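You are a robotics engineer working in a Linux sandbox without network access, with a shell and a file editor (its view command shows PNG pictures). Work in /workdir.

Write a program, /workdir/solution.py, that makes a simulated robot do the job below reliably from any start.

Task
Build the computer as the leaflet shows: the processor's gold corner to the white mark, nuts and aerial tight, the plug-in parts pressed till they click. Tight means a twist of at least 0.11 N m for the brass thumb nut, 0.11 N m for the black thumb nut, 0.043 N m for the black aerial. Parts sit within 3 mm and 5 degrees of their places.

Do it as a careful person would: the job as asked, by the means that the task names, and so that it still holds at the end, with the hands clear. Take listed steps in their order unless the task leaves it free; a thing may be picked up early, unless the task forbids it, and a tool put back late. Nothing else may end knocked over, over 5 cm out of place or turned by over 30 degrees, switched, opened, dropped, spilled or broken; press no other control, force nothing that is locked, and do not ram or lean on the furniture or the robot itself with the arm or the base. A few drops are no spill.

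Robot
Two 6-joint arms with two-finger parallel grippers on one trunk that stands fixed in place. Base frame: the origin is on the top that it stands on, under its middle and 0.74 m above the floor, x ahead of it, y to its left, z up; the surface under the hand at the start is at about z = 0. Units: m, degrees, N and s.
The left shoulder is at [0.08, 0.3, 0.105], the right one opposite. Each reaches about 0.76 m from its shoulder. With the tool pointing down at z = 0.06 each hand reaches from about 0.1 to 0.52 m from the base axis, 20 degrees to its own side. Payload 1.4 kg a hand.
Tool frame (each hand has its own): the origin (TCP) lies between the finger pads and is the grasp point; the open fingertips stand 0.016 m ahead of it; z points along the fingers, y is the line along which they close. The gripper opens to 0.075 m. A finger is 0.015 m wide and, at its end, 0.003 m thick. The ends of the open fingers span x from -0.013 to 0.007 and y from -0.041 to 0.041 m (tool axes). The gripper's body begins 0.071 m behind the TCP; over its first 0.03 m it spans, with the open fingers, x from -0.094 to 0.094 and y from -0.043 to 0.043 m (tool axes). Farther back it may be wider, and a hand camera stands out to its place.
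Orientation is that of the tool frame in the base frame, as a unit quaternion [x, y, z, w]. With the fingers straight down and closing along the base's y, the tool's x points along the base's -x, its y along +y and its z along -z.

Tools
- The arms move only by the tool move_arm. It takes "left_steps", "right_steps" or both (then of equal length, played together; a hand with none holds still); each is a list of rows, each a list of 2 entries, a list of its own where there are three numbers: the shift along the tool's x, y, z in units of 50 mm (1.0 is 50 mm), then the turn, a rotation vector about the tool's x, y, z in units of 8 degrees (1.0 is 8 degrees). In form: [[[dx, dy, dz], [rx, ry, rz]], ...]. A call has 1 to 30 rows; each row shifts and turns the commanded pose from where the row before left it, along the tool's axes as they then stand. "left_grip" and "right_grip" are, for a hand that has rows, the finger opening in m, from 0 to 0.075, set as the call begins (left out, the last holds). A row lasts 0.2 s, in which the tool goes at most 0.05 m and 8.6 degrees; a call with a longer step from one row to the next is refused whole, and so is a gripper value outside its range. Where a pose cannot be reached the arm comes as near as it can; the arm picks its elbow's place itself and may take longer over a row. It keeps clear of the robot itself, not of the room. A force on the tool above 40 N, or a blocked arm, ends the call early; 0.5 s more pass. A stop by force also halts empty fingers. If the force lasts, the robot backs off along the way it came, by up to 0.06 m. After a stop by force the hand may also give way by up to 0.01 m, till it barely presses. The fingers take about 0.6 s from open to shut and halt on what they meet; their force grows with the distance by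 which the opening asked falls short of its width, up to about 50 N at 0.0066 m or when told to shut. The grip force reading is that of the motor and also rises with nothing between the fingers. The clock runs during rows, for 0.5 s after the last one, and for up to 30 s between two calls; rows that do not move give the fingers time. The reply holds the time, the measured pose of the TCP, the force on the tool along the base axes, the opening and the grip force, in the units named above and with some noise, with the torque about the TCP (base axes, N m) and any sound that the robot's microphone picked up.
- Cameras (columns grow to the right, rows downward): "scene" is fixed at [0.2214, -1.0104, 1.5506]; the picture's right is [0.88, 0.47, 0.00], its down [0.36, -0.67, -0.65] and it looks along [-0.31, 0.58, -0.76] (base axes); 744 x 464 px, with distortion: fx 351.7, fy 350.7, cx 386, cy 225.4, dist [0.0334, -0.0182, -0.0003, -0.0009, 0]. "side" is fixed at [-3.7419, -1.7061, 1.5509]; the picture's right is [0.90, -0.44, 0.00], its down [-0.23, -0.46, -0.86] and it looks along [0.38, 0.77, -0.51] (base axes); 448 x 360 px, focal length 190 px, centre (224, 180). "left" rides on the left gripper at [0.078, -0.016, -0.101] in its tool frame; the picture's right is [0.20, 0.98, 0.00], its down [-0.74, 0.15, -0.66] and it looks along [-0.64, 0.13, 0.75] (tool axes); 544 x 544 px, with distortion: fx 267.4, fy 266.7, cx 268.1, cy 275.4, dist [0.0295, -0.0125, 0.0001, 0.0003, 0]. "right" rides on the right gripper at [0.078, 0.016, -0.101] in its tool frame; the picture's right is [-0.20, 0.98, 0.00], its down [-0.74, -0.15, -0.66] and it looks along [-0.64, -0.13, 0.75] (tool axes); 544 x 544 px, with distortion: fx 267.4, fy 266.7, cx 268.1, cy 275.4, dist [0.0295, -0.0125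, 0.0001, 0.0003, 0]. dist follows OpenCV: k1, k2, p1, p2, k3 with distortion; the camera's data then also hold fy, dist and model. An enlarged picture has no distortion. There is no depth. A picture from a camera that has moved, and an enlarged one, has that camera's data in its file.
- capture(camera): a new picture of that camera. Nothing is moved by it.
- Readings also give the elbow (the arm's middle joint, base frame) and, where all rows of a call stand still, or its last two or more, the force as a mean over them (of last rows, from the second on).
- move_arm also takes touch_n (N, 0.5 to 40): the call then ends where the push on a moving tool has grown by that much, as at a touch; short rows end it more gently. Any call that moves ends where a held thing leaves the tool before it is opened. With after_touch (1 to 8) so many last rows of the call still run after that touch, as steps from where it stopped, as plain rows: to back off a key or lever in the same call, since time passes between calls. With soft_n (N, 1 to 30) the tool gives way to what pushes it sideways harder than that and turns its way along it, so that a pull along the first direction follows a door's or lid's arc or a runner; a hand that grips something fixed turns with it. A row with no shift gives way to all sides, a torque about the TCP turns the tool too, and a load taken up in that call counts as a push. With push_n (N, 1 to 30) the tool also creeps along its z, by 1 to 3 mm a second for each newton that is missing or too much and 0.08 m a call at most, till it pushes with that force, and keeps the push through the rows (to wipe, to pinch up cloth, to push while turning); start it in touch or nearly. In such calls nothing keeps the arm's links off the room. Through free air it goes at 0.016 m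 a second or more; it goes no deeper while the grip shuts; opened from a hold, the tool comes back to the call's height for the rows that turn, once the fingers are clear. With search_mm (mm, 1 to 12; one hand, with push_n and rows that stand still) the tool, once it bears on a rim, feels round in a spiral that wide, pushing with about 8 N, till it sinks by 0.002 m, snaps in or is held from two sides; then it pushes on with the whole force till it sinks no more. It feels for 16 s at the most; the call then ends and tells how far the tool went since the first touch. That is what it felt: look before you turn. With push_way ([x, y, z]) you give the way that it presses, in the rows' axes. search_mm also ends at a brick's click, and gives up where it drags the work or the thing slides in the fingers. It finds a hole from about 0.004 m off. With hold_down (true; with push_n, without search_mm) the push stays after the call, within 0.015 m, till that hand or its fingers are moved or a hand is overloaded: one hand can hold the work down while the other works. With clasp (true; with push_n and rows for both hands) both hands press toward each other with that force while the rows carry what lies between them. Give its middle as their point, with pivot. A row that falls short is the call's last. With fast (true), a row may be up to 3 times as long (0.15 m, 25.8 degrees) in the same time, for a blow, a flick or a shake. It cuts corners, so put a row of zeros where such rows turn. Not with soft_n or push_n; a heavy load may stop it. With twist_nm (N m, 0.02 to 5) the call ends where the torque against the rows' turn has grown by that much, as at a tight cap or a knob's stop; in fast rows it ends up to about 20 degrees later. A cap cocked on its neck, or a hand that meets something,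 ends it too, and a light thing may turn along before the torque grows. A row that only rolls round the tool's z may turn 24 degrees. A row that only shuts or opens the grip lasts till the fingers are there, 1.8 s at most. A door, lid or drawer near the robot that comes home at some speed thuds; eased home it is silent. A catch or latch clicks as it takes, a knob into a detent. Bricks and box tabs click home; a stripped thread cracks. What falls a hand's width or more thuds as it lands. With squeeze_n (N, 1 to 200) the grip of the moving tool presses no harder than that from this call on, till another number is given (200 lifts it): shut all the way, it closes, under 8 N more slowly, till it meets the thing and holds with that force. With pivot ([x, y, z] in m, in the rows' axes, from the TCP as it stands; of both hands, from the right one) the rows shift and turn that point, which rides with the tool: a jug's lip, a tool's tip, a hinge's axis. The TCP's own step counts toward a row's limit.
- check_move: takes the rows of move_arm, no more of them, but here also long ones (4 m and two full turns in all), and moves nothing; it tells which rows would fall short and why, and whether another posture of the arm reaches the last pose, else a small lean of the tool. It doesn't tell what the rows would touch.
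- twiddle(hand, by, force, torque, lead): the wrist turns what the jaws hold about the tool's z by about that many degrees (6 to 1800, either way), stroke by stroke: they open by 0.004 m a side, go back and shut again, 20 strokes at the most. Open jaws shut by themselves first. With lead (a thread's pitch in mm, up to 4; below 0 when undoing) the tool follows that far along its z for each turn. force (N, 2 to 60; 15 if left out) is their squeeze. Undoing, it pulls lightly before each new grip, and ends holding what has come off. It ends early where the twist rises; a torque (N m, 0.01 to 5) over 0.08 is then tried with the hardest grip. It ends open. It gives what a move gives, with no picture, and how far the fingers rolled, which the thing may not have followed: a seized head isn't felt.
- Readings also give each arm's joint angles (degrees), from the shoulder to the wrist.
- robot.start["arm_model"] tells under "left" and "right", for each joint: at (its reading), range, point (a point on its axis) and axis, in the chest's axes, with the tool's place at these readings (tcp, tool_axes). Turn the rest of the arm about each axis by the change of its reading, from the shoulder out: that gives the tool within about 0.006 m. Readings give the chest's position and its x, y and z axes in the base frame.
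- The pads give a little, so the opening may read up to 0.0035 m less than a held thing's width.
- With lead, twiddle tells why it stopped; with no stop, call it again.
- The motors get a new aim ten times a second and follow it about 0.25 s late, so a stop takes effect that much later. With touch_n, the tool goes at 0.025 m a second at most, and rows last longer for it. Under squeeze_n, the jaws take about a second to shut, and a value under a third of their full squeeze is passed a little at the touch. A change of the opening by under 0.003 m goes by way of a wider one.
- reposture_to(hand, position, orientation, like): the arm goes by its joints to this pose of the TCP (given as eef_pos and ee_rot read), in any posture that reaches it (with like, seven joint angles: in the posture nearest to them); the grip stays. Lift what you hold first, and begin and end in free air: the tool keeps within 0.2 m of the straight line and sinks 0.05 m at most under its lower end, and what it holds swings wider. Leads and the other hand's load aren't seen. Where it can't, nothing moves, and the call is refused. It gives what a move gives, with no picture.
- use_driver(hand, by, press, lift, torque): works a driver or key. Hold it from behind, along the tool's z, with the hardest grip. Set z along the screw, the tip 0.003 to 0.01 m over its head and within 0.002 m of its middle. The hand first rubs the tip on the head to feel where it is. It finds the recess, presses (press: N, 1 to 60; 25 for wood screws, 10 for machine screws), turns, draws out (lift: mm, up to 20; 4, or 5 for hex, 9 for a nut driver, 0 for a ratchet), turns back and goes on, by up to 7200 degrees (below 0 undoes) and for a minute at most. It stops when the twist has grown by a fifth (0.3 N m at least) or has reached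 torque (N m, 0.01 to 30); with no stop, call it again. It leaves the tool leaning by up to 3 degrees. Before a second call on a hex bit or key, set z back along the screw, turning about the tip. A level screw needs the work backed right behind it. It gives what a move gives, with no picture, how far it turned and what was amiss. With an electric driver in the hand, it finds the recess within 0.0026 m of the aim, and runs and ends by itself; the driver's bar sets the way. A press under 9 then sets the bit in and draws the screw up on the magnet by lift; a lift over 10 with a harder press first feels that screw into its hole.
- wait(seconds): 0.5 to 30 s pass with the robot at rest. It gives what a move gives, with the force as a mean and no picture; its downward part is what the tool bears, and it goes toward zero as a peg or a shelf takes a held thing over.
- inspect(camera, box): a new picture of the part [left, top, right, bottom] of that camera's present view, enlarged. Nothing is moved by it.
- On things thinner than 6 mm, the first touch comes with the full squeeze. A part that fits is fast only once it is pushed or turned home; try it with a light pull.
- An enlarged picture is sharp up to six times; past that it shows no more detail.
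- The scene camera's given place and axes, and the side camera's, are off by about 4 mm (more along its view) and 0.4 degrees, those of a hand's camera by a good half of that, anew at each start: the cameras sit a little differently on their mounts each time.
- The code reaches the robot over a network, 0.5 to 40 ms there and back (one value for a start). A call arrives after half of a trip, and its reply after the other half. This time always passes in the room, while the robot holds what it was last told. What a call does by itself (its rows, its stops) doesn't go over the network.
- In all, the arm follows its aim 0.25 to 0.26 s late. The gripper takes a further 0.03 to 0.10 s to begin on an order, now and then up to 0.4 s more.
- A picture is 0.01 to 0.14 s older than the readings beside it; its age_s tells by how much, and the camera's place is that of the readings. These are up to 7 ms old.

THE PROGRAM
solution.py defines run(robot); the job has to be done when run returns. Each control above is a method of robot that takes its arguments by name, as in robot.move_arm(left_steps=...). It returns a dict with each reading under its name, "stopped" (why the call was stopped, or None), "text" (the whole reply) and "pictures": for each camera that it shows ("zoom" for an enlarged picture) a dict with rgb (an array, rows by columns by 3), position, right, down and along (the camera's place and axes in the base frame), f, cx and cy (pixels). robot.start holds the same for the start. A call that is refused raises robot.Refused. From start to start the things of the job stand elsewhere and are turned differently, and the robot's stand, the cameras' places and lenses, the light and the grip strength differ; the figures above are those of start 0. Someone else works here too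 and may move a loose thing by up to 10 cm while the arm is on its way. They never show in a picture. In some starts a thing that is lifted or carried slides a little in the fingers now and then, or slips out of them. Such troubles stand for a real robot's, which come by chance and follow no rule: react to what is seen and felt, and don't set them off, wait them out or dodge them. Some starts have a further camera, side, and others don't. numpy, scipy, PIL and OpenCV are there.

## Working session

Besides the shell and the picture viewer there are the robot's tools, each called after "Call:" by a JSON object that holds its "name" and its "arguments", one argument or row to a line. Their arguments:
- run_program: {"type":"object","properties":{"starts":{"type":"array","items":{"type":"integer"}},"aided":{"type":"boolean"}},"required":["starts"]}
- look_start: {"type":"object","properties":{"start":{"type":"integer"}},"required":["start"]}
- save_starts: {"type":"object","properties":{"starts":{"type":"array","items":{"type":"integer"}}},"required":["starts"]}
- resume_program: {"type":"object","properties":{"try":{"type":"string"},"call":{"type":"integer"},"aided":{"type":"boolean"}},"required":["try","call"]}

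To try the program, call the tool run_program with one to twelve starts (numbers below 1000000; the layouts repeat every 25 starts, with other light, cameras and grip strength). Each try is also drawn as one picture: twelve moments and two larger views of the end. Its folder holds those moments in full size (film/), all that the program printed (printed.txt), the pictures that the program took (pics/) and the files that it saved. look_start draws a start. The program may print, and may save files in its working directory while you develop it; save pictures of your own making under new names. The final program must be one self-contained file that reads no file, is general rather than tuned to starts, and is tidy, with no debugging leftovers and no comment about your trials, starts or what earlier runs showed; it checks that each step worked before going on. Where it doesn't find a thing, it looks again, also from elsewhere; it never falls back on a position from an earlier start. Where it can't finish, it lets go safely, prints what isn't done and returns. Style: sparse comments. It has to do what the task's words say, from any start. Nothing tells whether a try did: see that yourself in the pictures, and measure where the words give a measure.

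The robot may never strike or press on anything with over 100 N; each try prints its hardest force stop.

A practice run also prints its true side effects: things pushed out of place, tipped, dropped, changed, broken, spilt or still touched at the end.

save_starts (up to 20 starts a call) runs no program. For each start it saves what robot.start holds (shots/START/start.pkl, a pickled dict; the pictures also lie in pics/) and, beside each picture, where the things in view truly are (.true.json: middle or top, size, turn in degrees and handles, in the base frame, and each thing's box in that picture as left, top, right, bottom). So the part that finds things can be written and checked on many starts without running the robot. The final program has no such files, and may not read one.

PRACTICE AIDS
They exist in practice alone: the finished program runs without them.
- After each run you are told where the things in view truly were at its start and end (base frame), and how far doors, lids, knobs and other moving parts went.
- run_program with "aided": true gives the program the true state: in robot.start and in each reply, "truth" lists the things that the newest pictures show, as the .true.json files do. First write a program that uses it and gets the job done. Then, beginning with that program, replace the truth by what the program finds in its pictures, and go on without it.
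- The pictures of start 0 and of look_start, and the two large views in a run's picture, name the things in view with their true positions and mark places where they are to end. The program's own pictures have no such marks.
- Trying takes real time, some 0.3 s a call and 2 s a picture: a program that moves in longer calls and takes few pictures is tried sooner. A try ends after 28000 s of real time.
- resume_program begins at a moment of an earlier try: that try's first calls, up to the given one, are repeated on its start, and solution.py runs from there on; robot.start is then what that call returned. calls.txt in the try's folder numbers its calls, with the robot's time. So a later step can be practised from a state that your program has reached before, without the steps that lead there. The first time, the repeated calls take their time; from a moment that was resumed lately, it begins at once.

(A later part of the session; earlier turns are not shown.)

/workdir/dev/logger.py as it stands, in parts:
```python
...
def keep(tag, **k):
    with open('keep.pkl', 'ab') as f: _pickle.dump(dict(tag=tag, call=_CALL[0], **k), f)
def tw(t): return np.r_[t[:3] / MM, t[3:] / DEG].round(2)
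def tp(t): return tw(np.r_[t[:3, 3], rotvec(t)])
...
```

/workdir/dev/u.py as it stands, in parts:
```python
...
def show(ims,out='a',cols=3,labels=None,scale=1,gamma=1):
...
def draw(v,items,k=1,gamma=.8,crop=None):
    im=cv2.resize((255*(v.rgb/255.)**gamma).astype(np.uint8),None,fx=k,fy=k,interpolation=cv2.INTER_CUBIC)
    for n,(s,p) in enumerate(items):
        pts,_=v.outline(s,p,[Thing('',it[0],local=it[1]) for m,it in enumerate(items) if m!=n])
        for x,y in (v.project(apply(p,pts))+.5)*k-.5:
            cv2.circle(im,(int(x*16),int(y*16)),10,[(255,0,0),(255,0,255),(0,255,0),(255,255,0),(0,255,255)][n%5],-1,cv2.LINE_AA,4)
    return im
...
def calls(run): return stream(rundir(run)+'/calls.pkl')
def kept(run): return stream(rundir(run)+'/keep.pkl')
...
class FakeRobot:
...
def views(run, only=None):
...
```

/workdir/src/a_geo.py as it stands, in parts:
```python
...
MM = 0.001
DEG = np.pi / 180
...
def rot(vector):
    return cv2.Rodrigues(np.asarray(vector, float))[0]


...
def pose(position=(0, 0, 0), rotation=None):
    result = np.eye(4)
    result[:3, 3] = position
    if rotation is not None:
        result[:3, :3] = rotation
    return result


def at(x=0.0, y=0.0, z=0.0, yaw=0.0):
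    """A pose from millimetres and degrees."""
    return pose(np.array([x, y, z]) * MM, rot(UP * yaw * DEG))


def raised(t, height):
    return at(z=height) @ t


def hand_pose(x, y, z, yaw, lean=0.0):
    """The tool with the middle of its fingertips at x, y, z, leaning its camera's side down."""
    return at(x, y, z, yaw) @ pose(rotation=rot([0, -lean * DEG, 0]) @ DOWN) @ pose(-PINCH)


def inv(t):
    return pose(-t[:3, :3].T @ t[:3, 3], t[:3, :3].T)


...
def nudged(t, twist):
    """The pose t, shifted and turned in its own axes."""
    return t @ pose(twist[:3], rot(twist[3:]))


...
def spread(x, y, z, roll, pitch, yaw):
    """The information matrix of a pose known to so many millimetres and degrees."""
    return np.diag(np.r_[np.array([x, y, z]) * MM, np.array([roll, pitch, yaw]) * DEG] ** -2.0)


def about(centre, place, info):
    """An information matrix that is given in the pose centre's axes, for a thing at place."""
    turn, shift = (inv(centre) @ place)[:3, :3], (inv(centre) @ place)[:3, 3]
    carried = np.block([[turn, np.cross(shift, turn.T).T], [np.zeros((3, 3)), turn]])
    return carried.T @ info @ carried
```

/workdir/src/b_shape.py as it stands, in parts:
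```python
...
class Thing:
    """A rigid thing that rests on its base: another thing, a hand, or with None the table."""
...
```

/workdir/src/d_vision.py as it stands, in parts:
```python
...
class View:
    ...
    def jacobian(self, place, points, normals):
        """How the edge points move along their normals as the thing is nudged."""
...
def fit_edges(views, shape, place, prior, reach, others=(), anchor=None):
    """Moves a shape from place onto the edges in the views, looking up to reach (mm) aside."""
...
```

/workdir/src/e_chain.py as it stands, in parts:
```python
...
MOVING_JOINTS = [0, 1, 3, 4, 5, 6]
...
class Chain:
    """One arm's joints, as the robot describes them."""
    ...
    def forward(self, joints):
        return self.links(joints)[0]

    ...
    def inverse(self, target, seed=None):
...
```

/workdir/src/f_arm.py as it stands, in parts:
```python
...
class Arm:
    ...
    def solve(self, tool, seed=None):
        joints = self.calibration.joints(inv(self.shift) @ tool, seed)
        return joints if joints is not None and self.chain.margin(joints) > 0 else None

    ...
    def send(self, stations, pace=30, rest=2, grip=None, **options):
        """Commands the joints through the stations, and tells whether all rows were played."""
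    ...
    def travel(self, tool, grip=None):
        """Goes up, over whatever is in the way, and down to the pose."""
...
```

View /workdir/tmp/a.png

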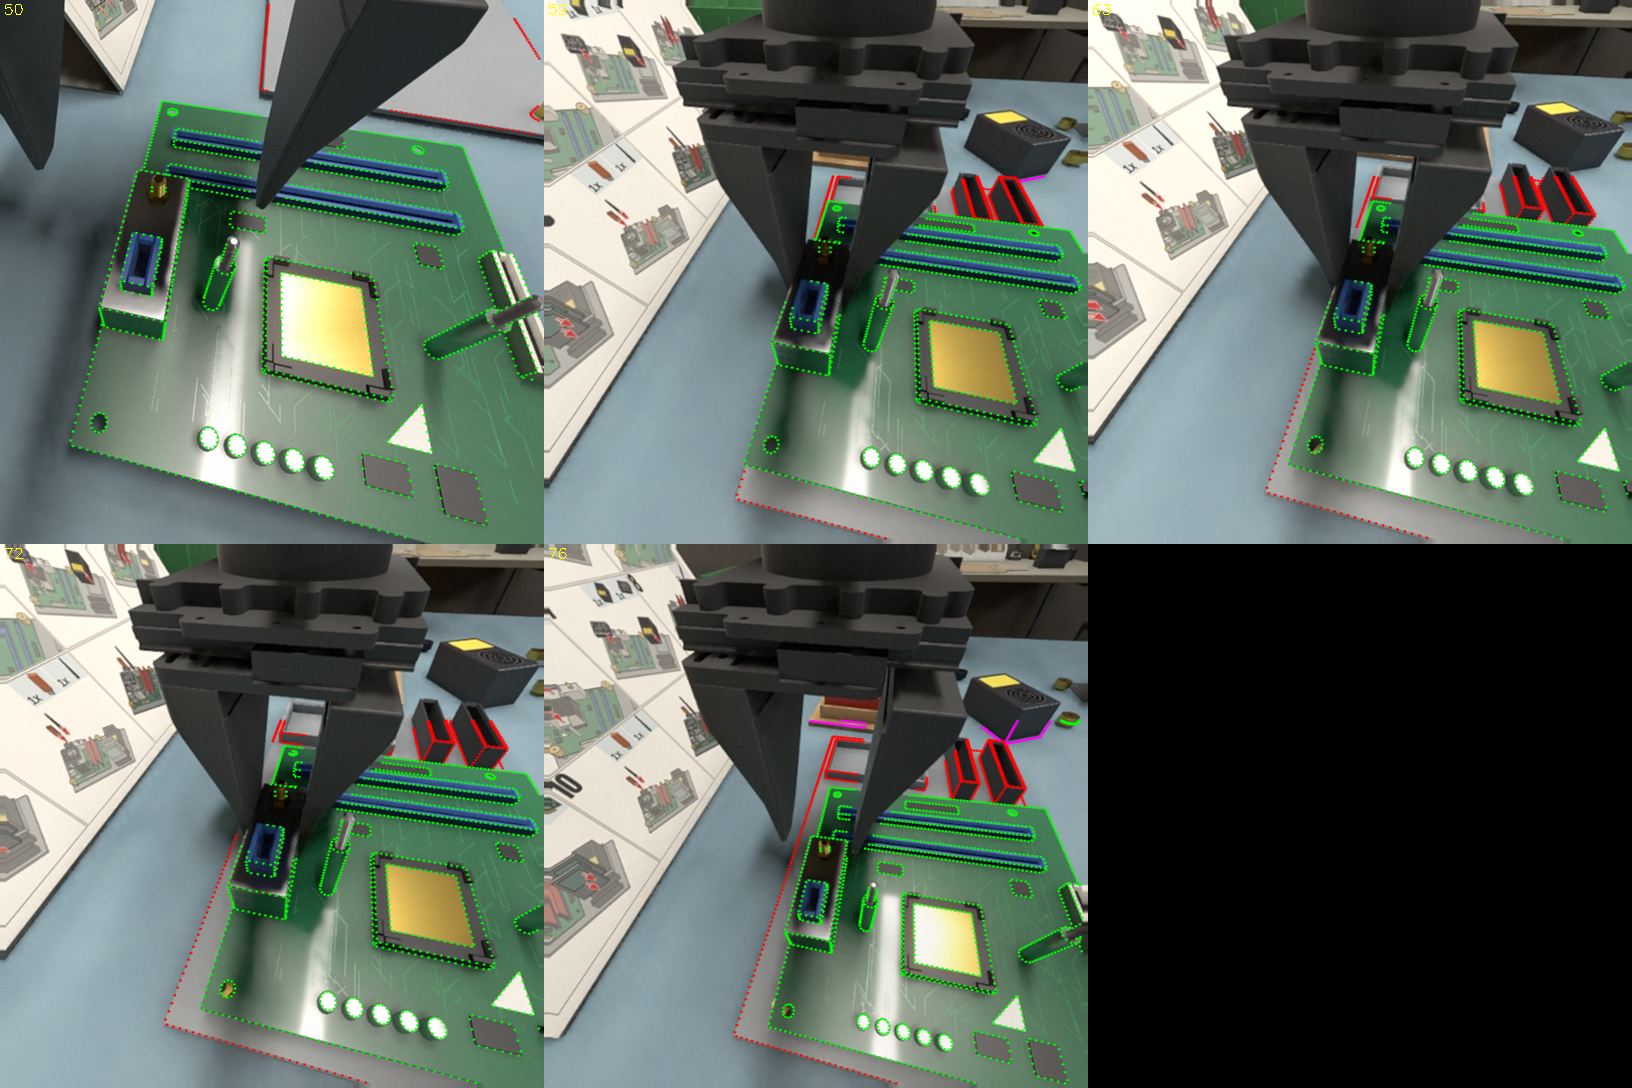

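```bash
cd /workdir && cat >> dev/u.py <<'E'
def track(run,side):
    C=calls(run); s=C[0][3]; ch=Chain(s['arm_model'][side],np.array(s['chest position']))
    rd=lambda o:pose(o[side+'_eef_pos'],Rotation.from_quat(o[side+'_ee_rot']).as_matrix())
    T=rd(s); out=[]
    for n,name,kw,o in C[1:]:
        if side+'_steps' in kw:
            for a,b in kw[side+'_steps']: T=T@pose(np.array(a)*.05,rot(np.array(b)*8*DEG))
            q0=np.array(o[side+'_joint angles'])[MOVING_JOINTS]*DEG
            out.append((n,ch.inverse(T,q0)/DEG,ch.inverse(rd(o),q0)/DEG,q0/DEG,o))
    return ch,out
E
./py <<'E'
np.set_printoptions(precision=2,floatmode='fixed',sign=' ')
ch,t=track('014_start0','left'); t=[x for x in t if x[0]>=52]
for p,x in zip(t,t[1:]):
    o=x[4]; tau=ch.jacobian(x[2]*DEG).T@np.r_[o['left_contact_force'],o['left_ft_torque']]
    print(x[0],'dc',x[1]-p[1],'dq',x[2]-p[2],'lag',x[1]-x[2],'tau',tau[:4])
E
```

```text
53 dc [ 0.00 -0.35  2.09 -1.80  0.01  0.00] dq [ 0.09 -0.23  2.47 -1.99  0.04  0.08] lag [-0.07 -0.94  0.82 -0.43  0.03 -0.07] tau [ 0.15 -0.17 -0.75 -0.69]
54 dc [-0.03 -0.18  0.82 -0.85  0.03 -0.03] dq [-0.09  0.10  0.19 -0.31 -0.16 -0.09] lag [-0.01 -1.22  1.45 -0.97  0.21 -0.01] tau [ 0.28 -0.52 -1.08 -0.83]
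55 dc [-0.02 -0.23  0.98 -0.97  0.03 -0.01] dq [-0.04 -1.00  2.17 -1.90  0.03 -0.03] lag [ 0.02 -0.45  0.27 -0.04  0.21  0.00] tau [-0.01 -0.41 -0.95 -0.73]
56 dc [-0.00 -0.00  0.00 -0.00 -0.00 -0.00] dq [ 0.06 -0.02  0.02 -0.07  0.09  0.06] lag [-0.04 -0.43  0.25  0.03  0.12 -0.05] tau [ 0.08 -0.90 -0.80 -0.28]
57 dc [ 0.01 -0.53 -6.09  5.87  0.46  0.01] dq [-0.03  0.22 -5.29  4.85  0.12 -0.03] lag [-0.00 -1.18 -0.55  1.06  0.47 -0.01] tau [ 0.25  1.07  0.52 -0.23]
58 dc [30.03  5.64 -9.92  5.03 -1.11 27.76] dq [ 30.14   4.93 -10.34   5.45  -0.54  27.63] lag [-0.11 -0.47 -0.13  0.63 -0.10  0.11] tau [ 0.14  0.18 -0.20 -0.41]
60 dc [ 0.09 -1.23  3.17 -2.45  0.10  0.85] dq [-0.05 -0.14  2.19 -1.59 -0.06  0.67] lag [ 0.02 -1.56  0.85 -0.22  0.06  0.29] tau [ 0.23  0.72 -0.32 -0.94]
61 dc [ 0.03 -0.49  1.26 -0.89 -0.14  0.11] dq [ 0.08 -0.97  2.15 -1.77  0.04  0.33] lag [-0.03 -1.08 -0.04  0.66 -0.13  0.06] tau [-0.11  0.73 -0.36 -0.98]
62 dc [ 0.01 -0.09  0.42 -0.22 -0.08  0.01] dq [-0.05 -0.08  0.23 -0.14 -0.11 -0.05] lag [ 0.03 -1.10  0.15  0.58 -0.09  0.12] tau [ 0.02  0.38 -0.63 -1.03]
64 dc [ 0.24 -0.19  0.24 -0.06  0.41  0.48] dq [ 0.22 -0.01  0.02  0.17  0.37  0.54] lag [ 0.05 -1.27  0.37  0.35 -0.05  0.05] tau [-0.53  1.13  0.94  0.26]
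65 dc [ 0.01 -0.04  0.39 -0.35 -0.00  0.01] dq [-0.05  0.13 -0.15 -0.19 -0.14  0.03] lag [ 0.11 -1.45  0.91  0.20  0.09  0.03] tau [ 0.18  0.30 -0.53 -0.85]
66 dc [ 0.01 -0.30  0.97 -0.66  0.01 -0.03] dq [ 0.07 -0.09  0.91 -0.60  0.03 -0.02] lag [ 0.05 -1.66  0.97  0.14  0.08  0.02] tau [-0.20  0.48 -0.34 -0.77]
67 dc [-0.03 -0.08  0.94 -0.86  0.00 -0.03] dq [ 0.04 -0.07  0.92 -0.72 -0.10  0.04] lag [-0.02 -1.67  1.00 -0.00  0.18 -0.04] tau [ 0.16  0.67 -0.16 -0.70]
68 dc [ 0.00 -0.00  1.25 -1.25 -0.00  0.00] dq [-0.05 -0.55  1.02 -0.59  0.10  0.11] lag [ 0.03 -1.13  1.24 -0.66  0.08 -0.15] tau [-0.01 -0.29 -1.19 -1.07]
69 dc [ 0.00  0.06  1.82 -1.88  0.00  0.00] dq [ 0.01 -0.70  1.34 -0.86 -0.03  0.01] lag [ 0.02 -0.36  1.72 -1.68  0.10 -0.17] tau [-0.12 -1.28 -1.58 -0.72]
70 dc [ 0.00  0.04  0.61 -0.65 -0.00  0.00] dq [ 0.09 -0.51  0.87 -0.61  0.09 -0.07] lag [-0.06  0.19  1.45 -1.72  0.02 -0.09] tau [-0.21 -1.91 -1.99 -0.67]
71 dc [ 0.00  0.05  0.59 -0.65 -0.00  0.00] dq [-0.01 -0.17  0.32 -0.27 -0.01  0.07] lag [-0.05  0.41  1.73 -2.10  0.03 -0.16] tau [-0.30 -2.09 -1.98 -0.48]
73 dc [-0.03 -0.58 -0.09  0.04 -0.16 -0.14] dq [-0.06 -0.41  0.62 -0.42 -0.14 -0.14] lag [-0.01  0.24  1.01 -1.65  0.01 -0.16] tau [ 0.07 -1.39 -1.57 -0.52]
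74 dc [-0.00  0.00 -0.00  0.00 -0.00 -0.00] dq [-0.05  0.16 -0.03 -0.69 -0.07  0.04] lag [ 0.05  0.09  1.05 -0.95  0.08 -0.20] tau [ 0.27 -0.34  0.02  0.29]
75 dc [ -0.07   0.69 -11.49  10.62  -0.08   0.17] dq [ -0.06   0.67 -10.68  10.01  -0.00  -0.06] lag [ 0.03  0.10  0.24 -0.35  0.00  0.03] tau [ 0.09  0.84  1.14  0.75]
```

```bash
cd /workdir && cat > /tmp/x.py <<'E'

def x_ctl(job):
    arm = job.left
    T = hand_pose(400, 83, 80, 0)
    arm.travel(T); q0 = arm.command.copy(); rng = np.random.default_rng(0)
    def log(tag): keep('ctl', kind=tag, c=arm.command, q=arm.joints)
    way = np.array([1, -1, 1, -1, 1, 1]) * DEG
    for k in list(range(1, 15)) + list(range(13, -8, -1)):
        arm.send([q0 + way * 0.15 * k], rest=4); log('ramp')
    for name, amp, n, hold in (('dg1', 1.5, 10, 1), ('dg2', 1.5, 8, 2), ('dg3', 1.5, 24, 1)):
        for _ in range(8):
            q = q0 + rng.normal(size=6) * 0.3 * DEG
            arm.send([q + way * [0.4, 0.7, 1, 0.6, 0.6, 0.6] * amp * (1 - k / n) * (-1) ** k for k in range(n + 1) for _ in range(hold)], pace=45, rest=2); log(name)
    for name, up, pace in (('ud8', 8, 8), ('ud8s', 8, 1), ('ud15', 15, 3)):
        for _ in range(8):
            t = at(*rng.normal(size=2), 0) @ T
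            arm.send([arm.solve(raised(t, up))] * 2 + [arm.solve(raised(t, h)) for h in np.arange(up - pace, -.01, -pace)], rest=2); log(name)
E
python dev/build.py --x /tmp/x.py x_ctl
```

```text
(no output)
```

Call:
{"name": "run_program", "arguments": {
  "starts": [0],
  "aided": true
}}

```text
start 0: the program ran to its end; ended at 221 s after 84 calls; force stops 0; side effects: none; picture: runs/015_start0/film.png
truly, at the start (base frame, m): main board middle [0.425, 0.275, 0.05], turned -89.0 degrees; processor middle [0.291, 0.465, 0.018], turned -21.0 degrees; heat sink middle [0.16, 0.122, 0.02], turned -23.0 degrees; power supply middle [0.234, -0.243, 0.023], turned 27.0 degrees; black thumb nut middle [0.193, -0.345, 0.008], turned -112.0 degrees; memory stick middle [0.404, -0.196, 0.025], turned -93.0 degrees; disk drive middle [0.464, -0.304, 0.058], turned -93.0 degrees; brass thumb nut middle [0.114, -0.368, 0.008], turned -119.0 degrees; black thumb nut middle [0.268, -0.382, 0.008], turned -112.0 degrees; memory stick middle [0.402, -0.232, 0.025], turned -93.0 degrees; disk drive middle [0.422, -0.301, 0.058], turned -93.0 degrees; cooling fan middle [0.246, 0.332, 0.008], turned -88.0 degrees; network card middle [0.374, -0.298, 0.039], turned -93.0 degrees; orange boot stick middle [0.336, -0.27, 0.034], turned -93.0 degrees; black aerial middle [0.333, -0.32, 0.058], turned -93.0 degrees; parts stand middle [0.4, -0.262, 0.013], turned -93.0 degrees
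truly, at the end (base frame, m): main board middle [0.425, 0.275, 0.05], turned -89.0 degrees; processor middle [0.291, 0.465, 0.018], turned -21.0 degrees; heat sink middle [0.16, 0.122, 0.02], turned -23.0 degrees; power supply middle [0.234, -0.243, 0.023], turned 27.0 degrees; black thumb nut middle [0.193, -0.345, 0.008], turned -112.0 degrees; memory stick middle [0.404, -0.196, 0.025], turned -93.0 degrees; disk drive middle [0.464, -0.304, 0.058], turned -93.0 degrees; brass thumb nut middle [0.114, -0.368, 0.008], turned -119.0 degrees; black thumb nut middle [0.268, -0.382, 0.008], turned -112.0 degrees; memory stick middle [0.402, -0.232, 0.025], turned -93.0 degrees; disk drive middle [0.422, -0.301, 0.058], turned -93.0 degrees; cooling fan middle [0.246, 0.332, 0.008], turned -88.0 degrees; network card middle [0.374, -0.298, 0.039], turned -93.0 degrees; orange boot stick middle [0.336, -0.27, 0.034], turned -93.0 degrees; black aerial middle [0.333, -0.32, 0.058], turned -93.0 degrees; parts stand middle [0.4, -0.262, 0.013], turned -93.0 degrees
calls 84 cpu 2
```

```bash
cd /workdir && ./py <<'E'
np.set_printoptions(precision=2,floatmode='fixed',sign=' ')
K=[k for k in kept('015_start0') if k['tag']=='ctl']; C={c[0]:c[3] for c in calls('015_start0')}; ch=Arm(FakeRobot(0),'left',[]).chain
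for k in K:
    if k['kind']=='ramp':
        o=C[k['call']]; print((k['c']-k['q'])/DEG, (ch.jacobian(k['q']).T@np.r_[o['left_mean force'],o['left_ft_torque']])[:4])
for kind in ('dg1','dg2','dg3','ud8','ud8s','ud15'):
    E=np.array([(ch.forward(k['q'])-ch.forward(k['c']))[:3,3]/MM for k in K if k['kind']==kind]); Q=np.array([(k['c']-k['q'])/DEG for k in K if k['kind']==kind])
    print(kind,E.mean(0),E.std(0),Q.mean(0),Q.std(0))
E
```

```text
[ 0.02  0.09  0.30 -0.35  0.25  0.14] [ 0.12  0.62  1.34  1.06]
[ 0.16 -0.07  0.47 -0.51  0.40  0.28] [-0.04  0.42  0.84  0.67]
[ 0.12 -0.03  0.02 -0.01  0.29  0.34] [-0.20 -0.49 -1.14 -0.97]
[ 0.14 -0.21  0.25 -0.21  0.44  0.37] [-0.13  0.41  0.67  0.46]
[ 0.12 -0.51  0.64 -0.52  0.23  0.12] [-0.15  0.18  0.16  0.08]
[ 0.04 -0.54  0.47 -0.43  0.23  0.15] [-0.30 -0.36 -1.17 -1.08]
[ 0.12 -0.74  0.73 -0.74  0.44  0.23] [-0.23 -0.54 -1.31 -1.12]
[ 0.03 -0.19 -0.15  0.08  0.08  0.25] [-0.13 -0.50 -1.11 -0.91]
[ 0.04 -0.32 -0.01 -0.08  0.23  0.26] [-0.11  0.23  0.23  0.12]
[ 0.18 -0.57  0.32 -0.42  0.44  0.41] [-0.23  0.28  0.12 -0.04]
[ 0.11 -0.16 -0.19  0.12  0.24 -0.12] [-0.34 -0.62 -1.39 -1.12]
[ 0.07 -0.32 -0.02 -0.06  0.13 -0.04] [-0.16  0.19  0.24  0.14]
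[ 0.22 -0.47  0.13 -0.21  0.28  0.11] [-0.22  0.06 -0.12 -0.20]
[-0.02  0.06 -0.71  0.52  0.07  0.11] [-0.31 -0.15 -0.59 -0.56]
[-0.09  0.23 -0.72  0.42 -0.02 -0.08] [ 0.05  0.61  0.93  0.61]
[-0.15  0.30 -0.53  0.32 -0.17 -0.25] [ 0.12  0.55  1.18  0.94]
[-0.14  0.49 -0.63  0.37  0.10 -0.25] [ 0.19  0.65  1.08  0.73]
[-0.20  0.66 -0.84  0.56 -0.05 -0.31] [ 0.07  0.22  0.31  0.17]
[-0.28  0.26 -0.08 -0.14 -0.32 -0.51] [ 0.21  0.65  1.40  1.12]
[-0.30  0.58 -0.48  0.21 -0.53 -0.52] [ 0.07  0.01  0.01  0.00]
[-0.21  0.52 -0.44  0.29 -0.36 -0.67] [ 0.30  0.68  1.51  1.24]
[-0.18  0.11  0.04 -0.18 -0.31 -0.19] [ 0.22  0.32  0.79  0.66]
[-0.25  0.43 -0.38  0.20 -0.27 -0.37] [ 0.29  0.12  0.56  0.53]
[-0.40  0.58 -0.53  0.35 -0.42 -0.52] [ 0.11  0.25  0.73  0.63]
[-0.39  0.58 -0.41  0.37 -0.57 -0.63] [ 0.17 -0.41 -0.65 -0.44]
[-0.16  0.47 -0.40  0.31 -0.13 -0.51] [ 0.10  0.17  0.44  0.37]
[-0.18  0.62 -0.58  0.48 -0.28 -0.52] [ 0.08 -0.15 -0.25 -0.15]
[-0.08  0.12 -0.02  0.01 -0.25 -0.08] [ 0.38  0.86  1.77  1.41]
[-0.12  0.34 -0.46  0.35 -0.25 -0.24] [ 0.29 -0.07  0.02  0.07]
[-0.25  0.48 -0.59  0.49 -0.40 -0.49] [ 0.17 -0.03  0.14  0.20]
[-0.14  0.47 -0.53  0.50 -0.24 -0.49] [ 0.32  0.53  1.11  0.86]
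[-0.29  0.59 -0.64  0.63 -0.39 -0.63] [ 0.24  0.30  0.76  0.65]
[-0.18 -0.25  0.65 -0.44 -0.25 -0.63] [ 0.06  0.57  1.11  0.88]
[-0.16  0.02  0.33 -0.07 -0.36 -0.61] [ 0.05 -0.32 -0.49 -0.34]
[-0.10  0.09  0.24 -0.06 -0.31 -0.20] [ 0.31  0.27  0.59  0.47]
dg1 [ 0.04  0.65 -1.22] [ 0.61  0.49  0.64] [ 0.04 -0.08 -0.16  0.09 -0.11  0.00] [ 0.06  0.24  0.37  0.22  0.07  0.11]
dg2 [-0.04  0.66 -1.57] [ 0.44  0.41  1.41] [ 0.04 -0.06 -0.28  0.18 -0.07  0.04] [ 0.05  0.19  0.36  0.21  0.08  0.09]
dg3 [ 0.04 -0.37  0.05] [ 0.39  0.49  0.71] [-0.07 -0.25  0.43 -0.32 -0.08 -0.09] [ 0.06  0.18  0.20  0.15  0.09  0.07]
ud8 [ 0.11  1.50 -0.27] [ 0.59  0.63  1.25] [ 0.18 -0.18  0.18 -0.31 -0.00  0.14] [ 0.09  0.20  0.45  0.28  0.04  0.07]
ud8s [-0.81  0.90 -0.53] [ 0.66  0.57  1.61] [ 0.05 -0.16  0.07 -0.33  0.01  0.06] [ 0.05  0.09  0.38  0.19  0.04  0.08]
ud15 [-1.13  1.33 -1.05] [ 0.62  0.47  1.22] [ 0.07 -0.01 -0.30 -0.12 -0.02  0.09] [ 0.06  0.13  0.38  0.24  0.05  0.12]
```

```bash
cd /workdir && ./py <<'E'
np.set_printoptions(precision=2,floatmode='fixed',sign=' ')
K=[k for k in kept('015_start0') if k['tag']=='ctl']; C={c[0]:c[3] for c in calls('015_start0')}; ch=Arm(FakeRobot(0),'left',[]).chain
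for k in K: k['r']=np.array(C[k['call']]['left_joint angles'])[MOVING_JOINTS]
for k in K:
    if k['kind']=='ramp':
        o=C[k['call']]; print(k['r']-K[0]['r'],k['c']/DEG-k['r'], (ch.forward(k['q'])-ch.forward(k['c']))[:3,3]/MM, o['left_mean force'],o['t'])
print(np.mean([k['q']/DEG-k['r'] for k in K],0),np.std([k['q']/DEG-k['r'] for k in K],0))
E
```

```text
[ 0.00  0.00  0.00  0.00  0.00  0.00] [-0.01  0.09  0.38 -0.35  0.16  0.08] [-0.57 -0.22  2.06] [-4.25, 2.48, -1.59] 4.6
[ 0.00  0.00  0.00  0.00  0.00  0.00] [ 0.14 -0.06  0.53 -0.50  0.31  0.23] [-0.30  0.35  1.78] [-2.37, 1.73, -0.96] 6.2
[ 0.20  0.00  0.50 -0.50  0.20  0.10] [ 0.09 -0.21  0.18 -0.15  0.26  0.28] [ 0.07  0.23 -0.01] [3.82, -1.75, 1.09] 7.7
[ 0.30  0.00  0.40 -0.50  0.20  0.20] [ 0.14 -0.36  0.43 -0.30  0.41  0.33] [-0.07  0.00 -0.20] [-1.65, 1.58, -1.07] 9.2
[ 0.40  0.00  0.40 -0.50  0.50  0.60] [ 0.19 -0.51  0.58 -0.45  0.26  0.08] [ 0.20  0.18 -0.58] [0.05, 0.51, -0.36] 10.8
[ 0.70 -0.10  0.60 -0.60  0.70  0.70] [ 0.04 -0.56  0.53 -0.50  0.21  0.13] [-0.33 -0.15 -1.47] [4.31, -1.92, 0.78] 12.3
[ 0.80 -0.20  0.70 -0.60  0.70  0.80] [ 0.09 -0.61  0.58 -0.65  0.36  0.18] [-0.65  0.02 -1.56] [4.44, -2.13, 1.22] 13.8
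[ 1.00 -0.70  1.50 -1.40  1.10  0.90] [ 0.04 -0.26 -0.07  0.00  0.11  0.23] [-0.28  0.30 -1.86] [3.56, -1.78, 1.14] 15.4
[ 1.10 -0.70  1.50 -1.40  1.10  1.00] [ 0.09 -0.41  0.08 -0.15  0.26  0.28] [-0.60  0.07 -2.05] [-0.14, 0.54, -0.47] 16.9
[ 1.20 -0.70  1.50 -1.30  1.10  1.00] [ 0.14 -0.56  0.23 -0.40  0.41  0.43] [-0.53  0.64 -2.14] [0.53, 0.42, -0.64] 18.5
[ 1.40 -1.20  2.10 -2.00  1.40  1.60] [ 0.09 -0.21 -0.22  0.15  0.26 -0.02] [-0.15  0.12 -1.74] [4.65, -2.04, 1.51] 20.0
[ 1.50 -1.20  2.00 -1.90  1.60  1.70] [ 0.14 -0.36  0.03 -0.10  0.21  0.03] [-0.27  0.29 -2.14] [-0.3, 0.73, -0.47] 21.6
[ 1.60 -1.20  2.00 -1.90  1.60  1.70] [ 0.19 -0.51  0.18 -0.25  0.36  0.18] [ 0.01  0.96 -2.44] [0.85, 0.14, -0.25] 23.1
[ 1.90 -1.90  3.10 -2.90  2.00  2.00] [ 0.04  0.04 -0.77  0.60  0.11  0.03] [-0.61  0.03 -2.53] [2.45, -0.61, 0.31] 24.6
[ 1.90 -1.90  2.90 -2.50  2.00  1.90] [-0.11  0.19 -0.72  0.35 -0.04 -0.02] [-1.09 -0.04 -1.44] [-2.36, 1.44, -1.5] 26.2
[ 1.80 -1.90  2.60 -2.40  2.00  1.90] [-0.16  0.34 -0.57  0.40 -0.19 -0.17] [-0.87 -0.31 -0.24] [-3.62, 2.04, -1.34] 27.7
[ 1.70 -1.80  2.50 -2.20  1.70  1.90] [-0.21  0.39 -0.62  0.35 -0.04 -0.32] [-1.35 -0.88  0.66] [-3.14, 1.43, -1.67] 29.3
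[ 1.60 -1.90  2.50 -2.20  1.70  1.80] [-0.26  0.64 -0.77  0.50 -0.19 -0.37] [-1.33 -0.96  0.86] [-1.0, 0.27, -0.67] 30.8
[ 1.40 -1.40  1.70 -1.50  1.70  1.70] [-0.21  0.29 -0.12 -0.05 -0.34 -0.42] [-1.30 -0.83  1.45] [-4.38, 2.3, -1.57] 32.3
[ 1.30 -1.40  1.70 -1.50  1.70  1.60] [-0.26  0.44 -0.27  0.10 -0.49 -0.47] [-1.08 -0.40  1.74] [-0.18, -0.24, -0.04] 33.9
[ 1.10 -1.30  1.70 -1.50  1.40  1.60] [-0.21  0.49 -0.42  0.25 -0.34 -0.62] [-0.55 -0.68  1.54] [-4.9, 2.3, -1.61] 35.4
[ 0.90 -0.80  1.10 -1.00  1.20  1.00] [-0.16  0.14  0.03 -0.10 -0.29 -0.17] [-0.72 -0.15  0.93] [-2.81, 1.06, -0.78] 37.0
[ 0.80 -0.80  1.10 -1.00  1.00  1.00] [-0.21  0.29 -0.12  0.05 -0.24 -0.32] [-1.00 -0.82  1.22] [-2.47, 0.62, -0.34] 38.5
[ 0.80 -0.80  1.10 -1.00  1.00  1.00] [-0.36  0.44 -0.27  0.20 -0.39 -0.47] [-1.27 -1.50  1.50] [-2.6, 1.33, -0.66] 40.0
[ 0.70 -0.80  1.10 -1.00  1.00  0.90] [-0.41  0.59 -0.42  0.35 -0.54 -0.52] [-0.53 -1.47  1.89] [1.45, -1.51, 1.02] 41.6
[ 0.30 -0.60  1.10 -0.90  0.40  0.70] [-0.16  0.54 -0.57  0.40 -0.09 -0.47] [-0.50 -0.95  1.38] [-1.53, 0.63, -0.41] 43.1
[ 0.10 -0.60  1.10 -0.90  0.40  0.50] [-0.11  0.69 -0.72  0.55 -0.24 -0.42] [-0.27 -0.72  1.56] [0.61, -0.75, 0.49] 44.6
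[-0.10  0.10  0.30 -0.20  0.30  0.10] [-0.06  0.14 -0.07  0.00 -0.29 -0.17] [ 0.07  0.10  0.65] [-5.78, 2.46, -2.02] 46.2
[-0.20  0.10  0.50 -0.40  0.10  0.10] [-0.11  0.29 -0.42  0.35 -0.24 -0.32] [-0.29 -0.17  0.23] [-0.63, -0.48, 0.15] 47.7
[-0.20  0.10  0.50 -0.40  0.10  0.10] [-0.26  0.44 -0.57  0.50 -0.39 -0.47] [-0.46 -0.85  0.51] [-0.87, -0.03, 0.15] 49.3
[-0.40  0.30  0.20 -0.20 -0.10 -0.10] [-0.21  0.39 -0.42  0.45 -0.34 -0.42] [-0.02 -0.73  0.69] [-3.89, 1.37, -1.36] 50.8
[-0.50  0.30  0.20 -0.20 -0.10 -0.10] [-0.26  0.54 -0.57  0.60 -0.49 -0.57] [-0.18 -1.40  0.97] [-2.71, 1.03, -0.68] 52.3
[-0.70  1.20 -1.10  0.90 -0.50 -0.30] [-0.21 -0.21  0.58 -0.35 -0.24 -0.52] [ 0.17 -1.18  0.95] [-3.47, 1.84, -1.32] 53.9
[-0.90  1.20 -1.10  0.80 -0.50 -0.40] [-0.16 -0.06  0.43 -0.10 -0.39 -0.57] [ 0.71 -0.96  1.23] [1.16, -0.97, 0.74] 55.4
[-1.10  1.20 -1.00  0.90 -0.80 -0.90] [-0.11  0.09  0.18 -0.05 -0.24 -0.22] [ 0.66 -0.24  1.40] [-2.29, 0.43, -0.68] 57.0
[ 0.01 -0.02  0.02  0.00 -0.01  0.01] [ 0.04  0.07  0.11  0.09  0.05  0.05]
```

```bash
cd /workdir && grep -v ">>" runs/012_start1/log.txt | sed -n 1,14p | cut -c1-150; ./py <<'E'
vs=views('014_start0',[59,63,72]); rng=np.random.default_rng(0); ims=[]
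for v in vs:
    T={n:p for n,p,h in v.things}; B=Thing('b',SHAPES['main board'],local=fit_edges([v],SHAPES['main board'],T['main board'],spread(2,2,2,1,1,1),3).place); tool=v.camera@inv(v.mount)
    for k in range(5):
        P=nudged(T['frame'],rng.normal(size=6)*[.002,.002,.002,0,0,.01]*(k>0))
        f=fit_edges([v],SHAPES['frame'],P,about(tool,T['frame'],spread(4,4,3,.5,.5,1)),6,[B],T['frame'])
        print(v.call,round(f.share,2),round(f.merit,2),tp(inv(f.place)@B.place))
    print(tw(np.sqrt(np.diag(np.linalg.inv(f.info)))))
    ims.append(draw(v,[(SHAPES['frame'],f.place),(B.shape,B.place)],k=3)[::-1,::-1][450:,450:])
show(ims[:1])
E
```

```text
[3] -43 30 (38, 0, 0) [-0.01, -0.47, -0.04, 0.33, -0.02, 0.23] [-0.57, -0.12, 40.6] [-0.13, -0.18, 0.2] [-0.8, 1.3, 1.3] [-0.01, 0.02, 0.01]
[4] -43 30 (32, 0, 0) [-0.09, -0.24, -0.1, 0.15, -0.03, 0.27] [0.29, 0.27, 33.8] [-0.16, -0.19, 0.3] [0.1, -0.1, 1.5] [-0.05, 0.07, -0.03]
[5] -43 30 (26, 0, 0) [-0.09, -0.5, -0.64, 0.57, -0.02, 0.22] [2.13, 0.35, 31.7] [-0.13, -0.57, 0.27] [0.7, -0.2, 3.1] [-0.02, 0.14, 0.01]
[6] -43 30 (20, 0, 0) [-0.06, -1.15, -1.23, 1.67, -0.1, 0.16] [2.19, -0.01, 31.2] [-0.16, -0.7, 0.15] [0.5, -0.6, 7.5] [-0.03, 0.22, -0.01]
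[7] -43 30 (14, 0, 0) [-0.06, -1.88, -1.57, 2.14, 0.05, 0.3] [3.55, 0.3, 30.8] [-0.11, -1.31, 0.34] [-0.6, -0.2, 10.3] [-0.01, 0.21, 0.01]
[8] -43 30 (8, 0, 0) [-0.13, -2.67, -1.77, 2.11, 0.03, 0.26] [6.25, 0.77, 30.7] [-0.1, -2.32, 0.37] [-3.2, -0.7, 12.6] [0.01, 0.25, 0.02]
[9] -43 30 (2, 0, 0) [-0.11, -3.28, -2.14, 2.2, 0.02, 0.31] [9.43, 0.59, 30.4] [-0.13, -3.23, 0.38] [-5.4, 0.5, 15.2] [0.02, 0.26, 0.04]
[10] -43 30 (-4, 0, 0) [-0.08, -3.91, -2.46, 2.1, 0.05, 0.31] [13.11, 0.46, 30.2] [-0.11, -4.27, 0.37] [-7.2, -0.9, 18.8] [0.02, 0.3, 0.05]
[11] -43 30 (-10, 0, 0) [0.01, -4.61, -2.56, 1.62, 0.05, 0.26] [17.12, -0.03, 29.9] [-0.08, -5.54, 0.24] [-7.4, 0.0, 20.2] [-0.02, 0.31, 0.03]
[12] -43 30 (-16, 0, 0) [-0.02, -5.15, -2.62, 0.55, 0.06, 0.29] [23.07, 0.18, 29.6] [-0.08, -7.22, 0.29] [-8.8, -0.3, 21.7] [0.0, 0.32, -0.02]
[13] -43 30 (-10, 0, 0) [-0.12, -4.38, -2.04, -0.81, 0.03, 0.31] [23.09, 0.75, 30.0] [-0.11, -7.23, 0.39] [-7.1, -0.1, 16.5] [0.01, 0.15, 0.04]
[14] -43 30 (-4, 0, 0) [-0.06, -3.63, -1.52, -2.07, 0.04, 0.26] [23.29, 0.39, 30.6] [-0.08, -7.22, 0.29] [-6.7, -0.3, 12.6] [0.01, -0.0, 0.04]
[15] -43 30 (2, 0, 0) [0.0, -2.74, -1.21, -3.02, 0.06, 0.2] [23.42, 0.1, 30.9] [-0.03, -6.96, 0.19] [-5.9, -0.3, 9.6] [-0.02, -0.02, -0.02]
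[16] -43 30 (8, 0, 0) [-0.06, -1.94, -0.88, -3.76, 0.02, 0.19] [23.01, 0.4, 31.3] [-0.06, -6.59, 0.23] [-4.1, 0.4, 5.1] [-0.02, -0.06, 0.02]
59 0.89 0.66 [ 3.45 55.02 44.75  0.09 -0.39 -1.  ]
59 0.89 0.66 [ 3.44 54.95 44.92  0.14 -0.37 -0.99]
59 0.88 0.66 [ 3.45 55.03 44.74  0.09 -0.39 -1.01]
59 0.89 0.66 [ 3.46 55.02 44.76  0.08 -0.38 -1.  ]
59 0.89 0.66 [ 3.45 54.95 44.93  0.14 -0.36 -0.99]
[0.22 0.17 0.48 0.28 0.24 0.09]
63 0.97 0.77 [ 1.19 55.24 32.17 -0.16 -0.   -0.2 ]
63 0.97 0.77 [ 1.17 55.23 32.21 -0.14 -0.01 -0.2 ]
63 0.95 0.74 [ 1.3  54.23 31.73 -0.22  0.06 -0.29]
63 0.95 0.74 [ 1.3  54.23 31.72 -0.23  0.06 -0.29]
63 0.97 0.76 [ 1.17 55.23 32.21 -0.15 -0.01 -0.2 ]
[0.2  0.14 0.37 0.29 0.21 0.07]
72 0.95 0.79 [-4.11 57.3  24.79  0.13  0.01  0.27]
72 0.91 0.74 [-4.01 56.24 24.33  0.11  0.09  0.14]
72 0.94 0.78 [-4.11 57.29 24.8   0.13  0.01  0.28]
72 0.91 0.74 [-4.01 56.24 24.34  0.12  0.1   0.14]
72 0.91 0.74 [-4.01 56.23 24.36  0.12  0.09  0.14]
[0.25 0.15 0.39 0.36 0.18 0.09]
```

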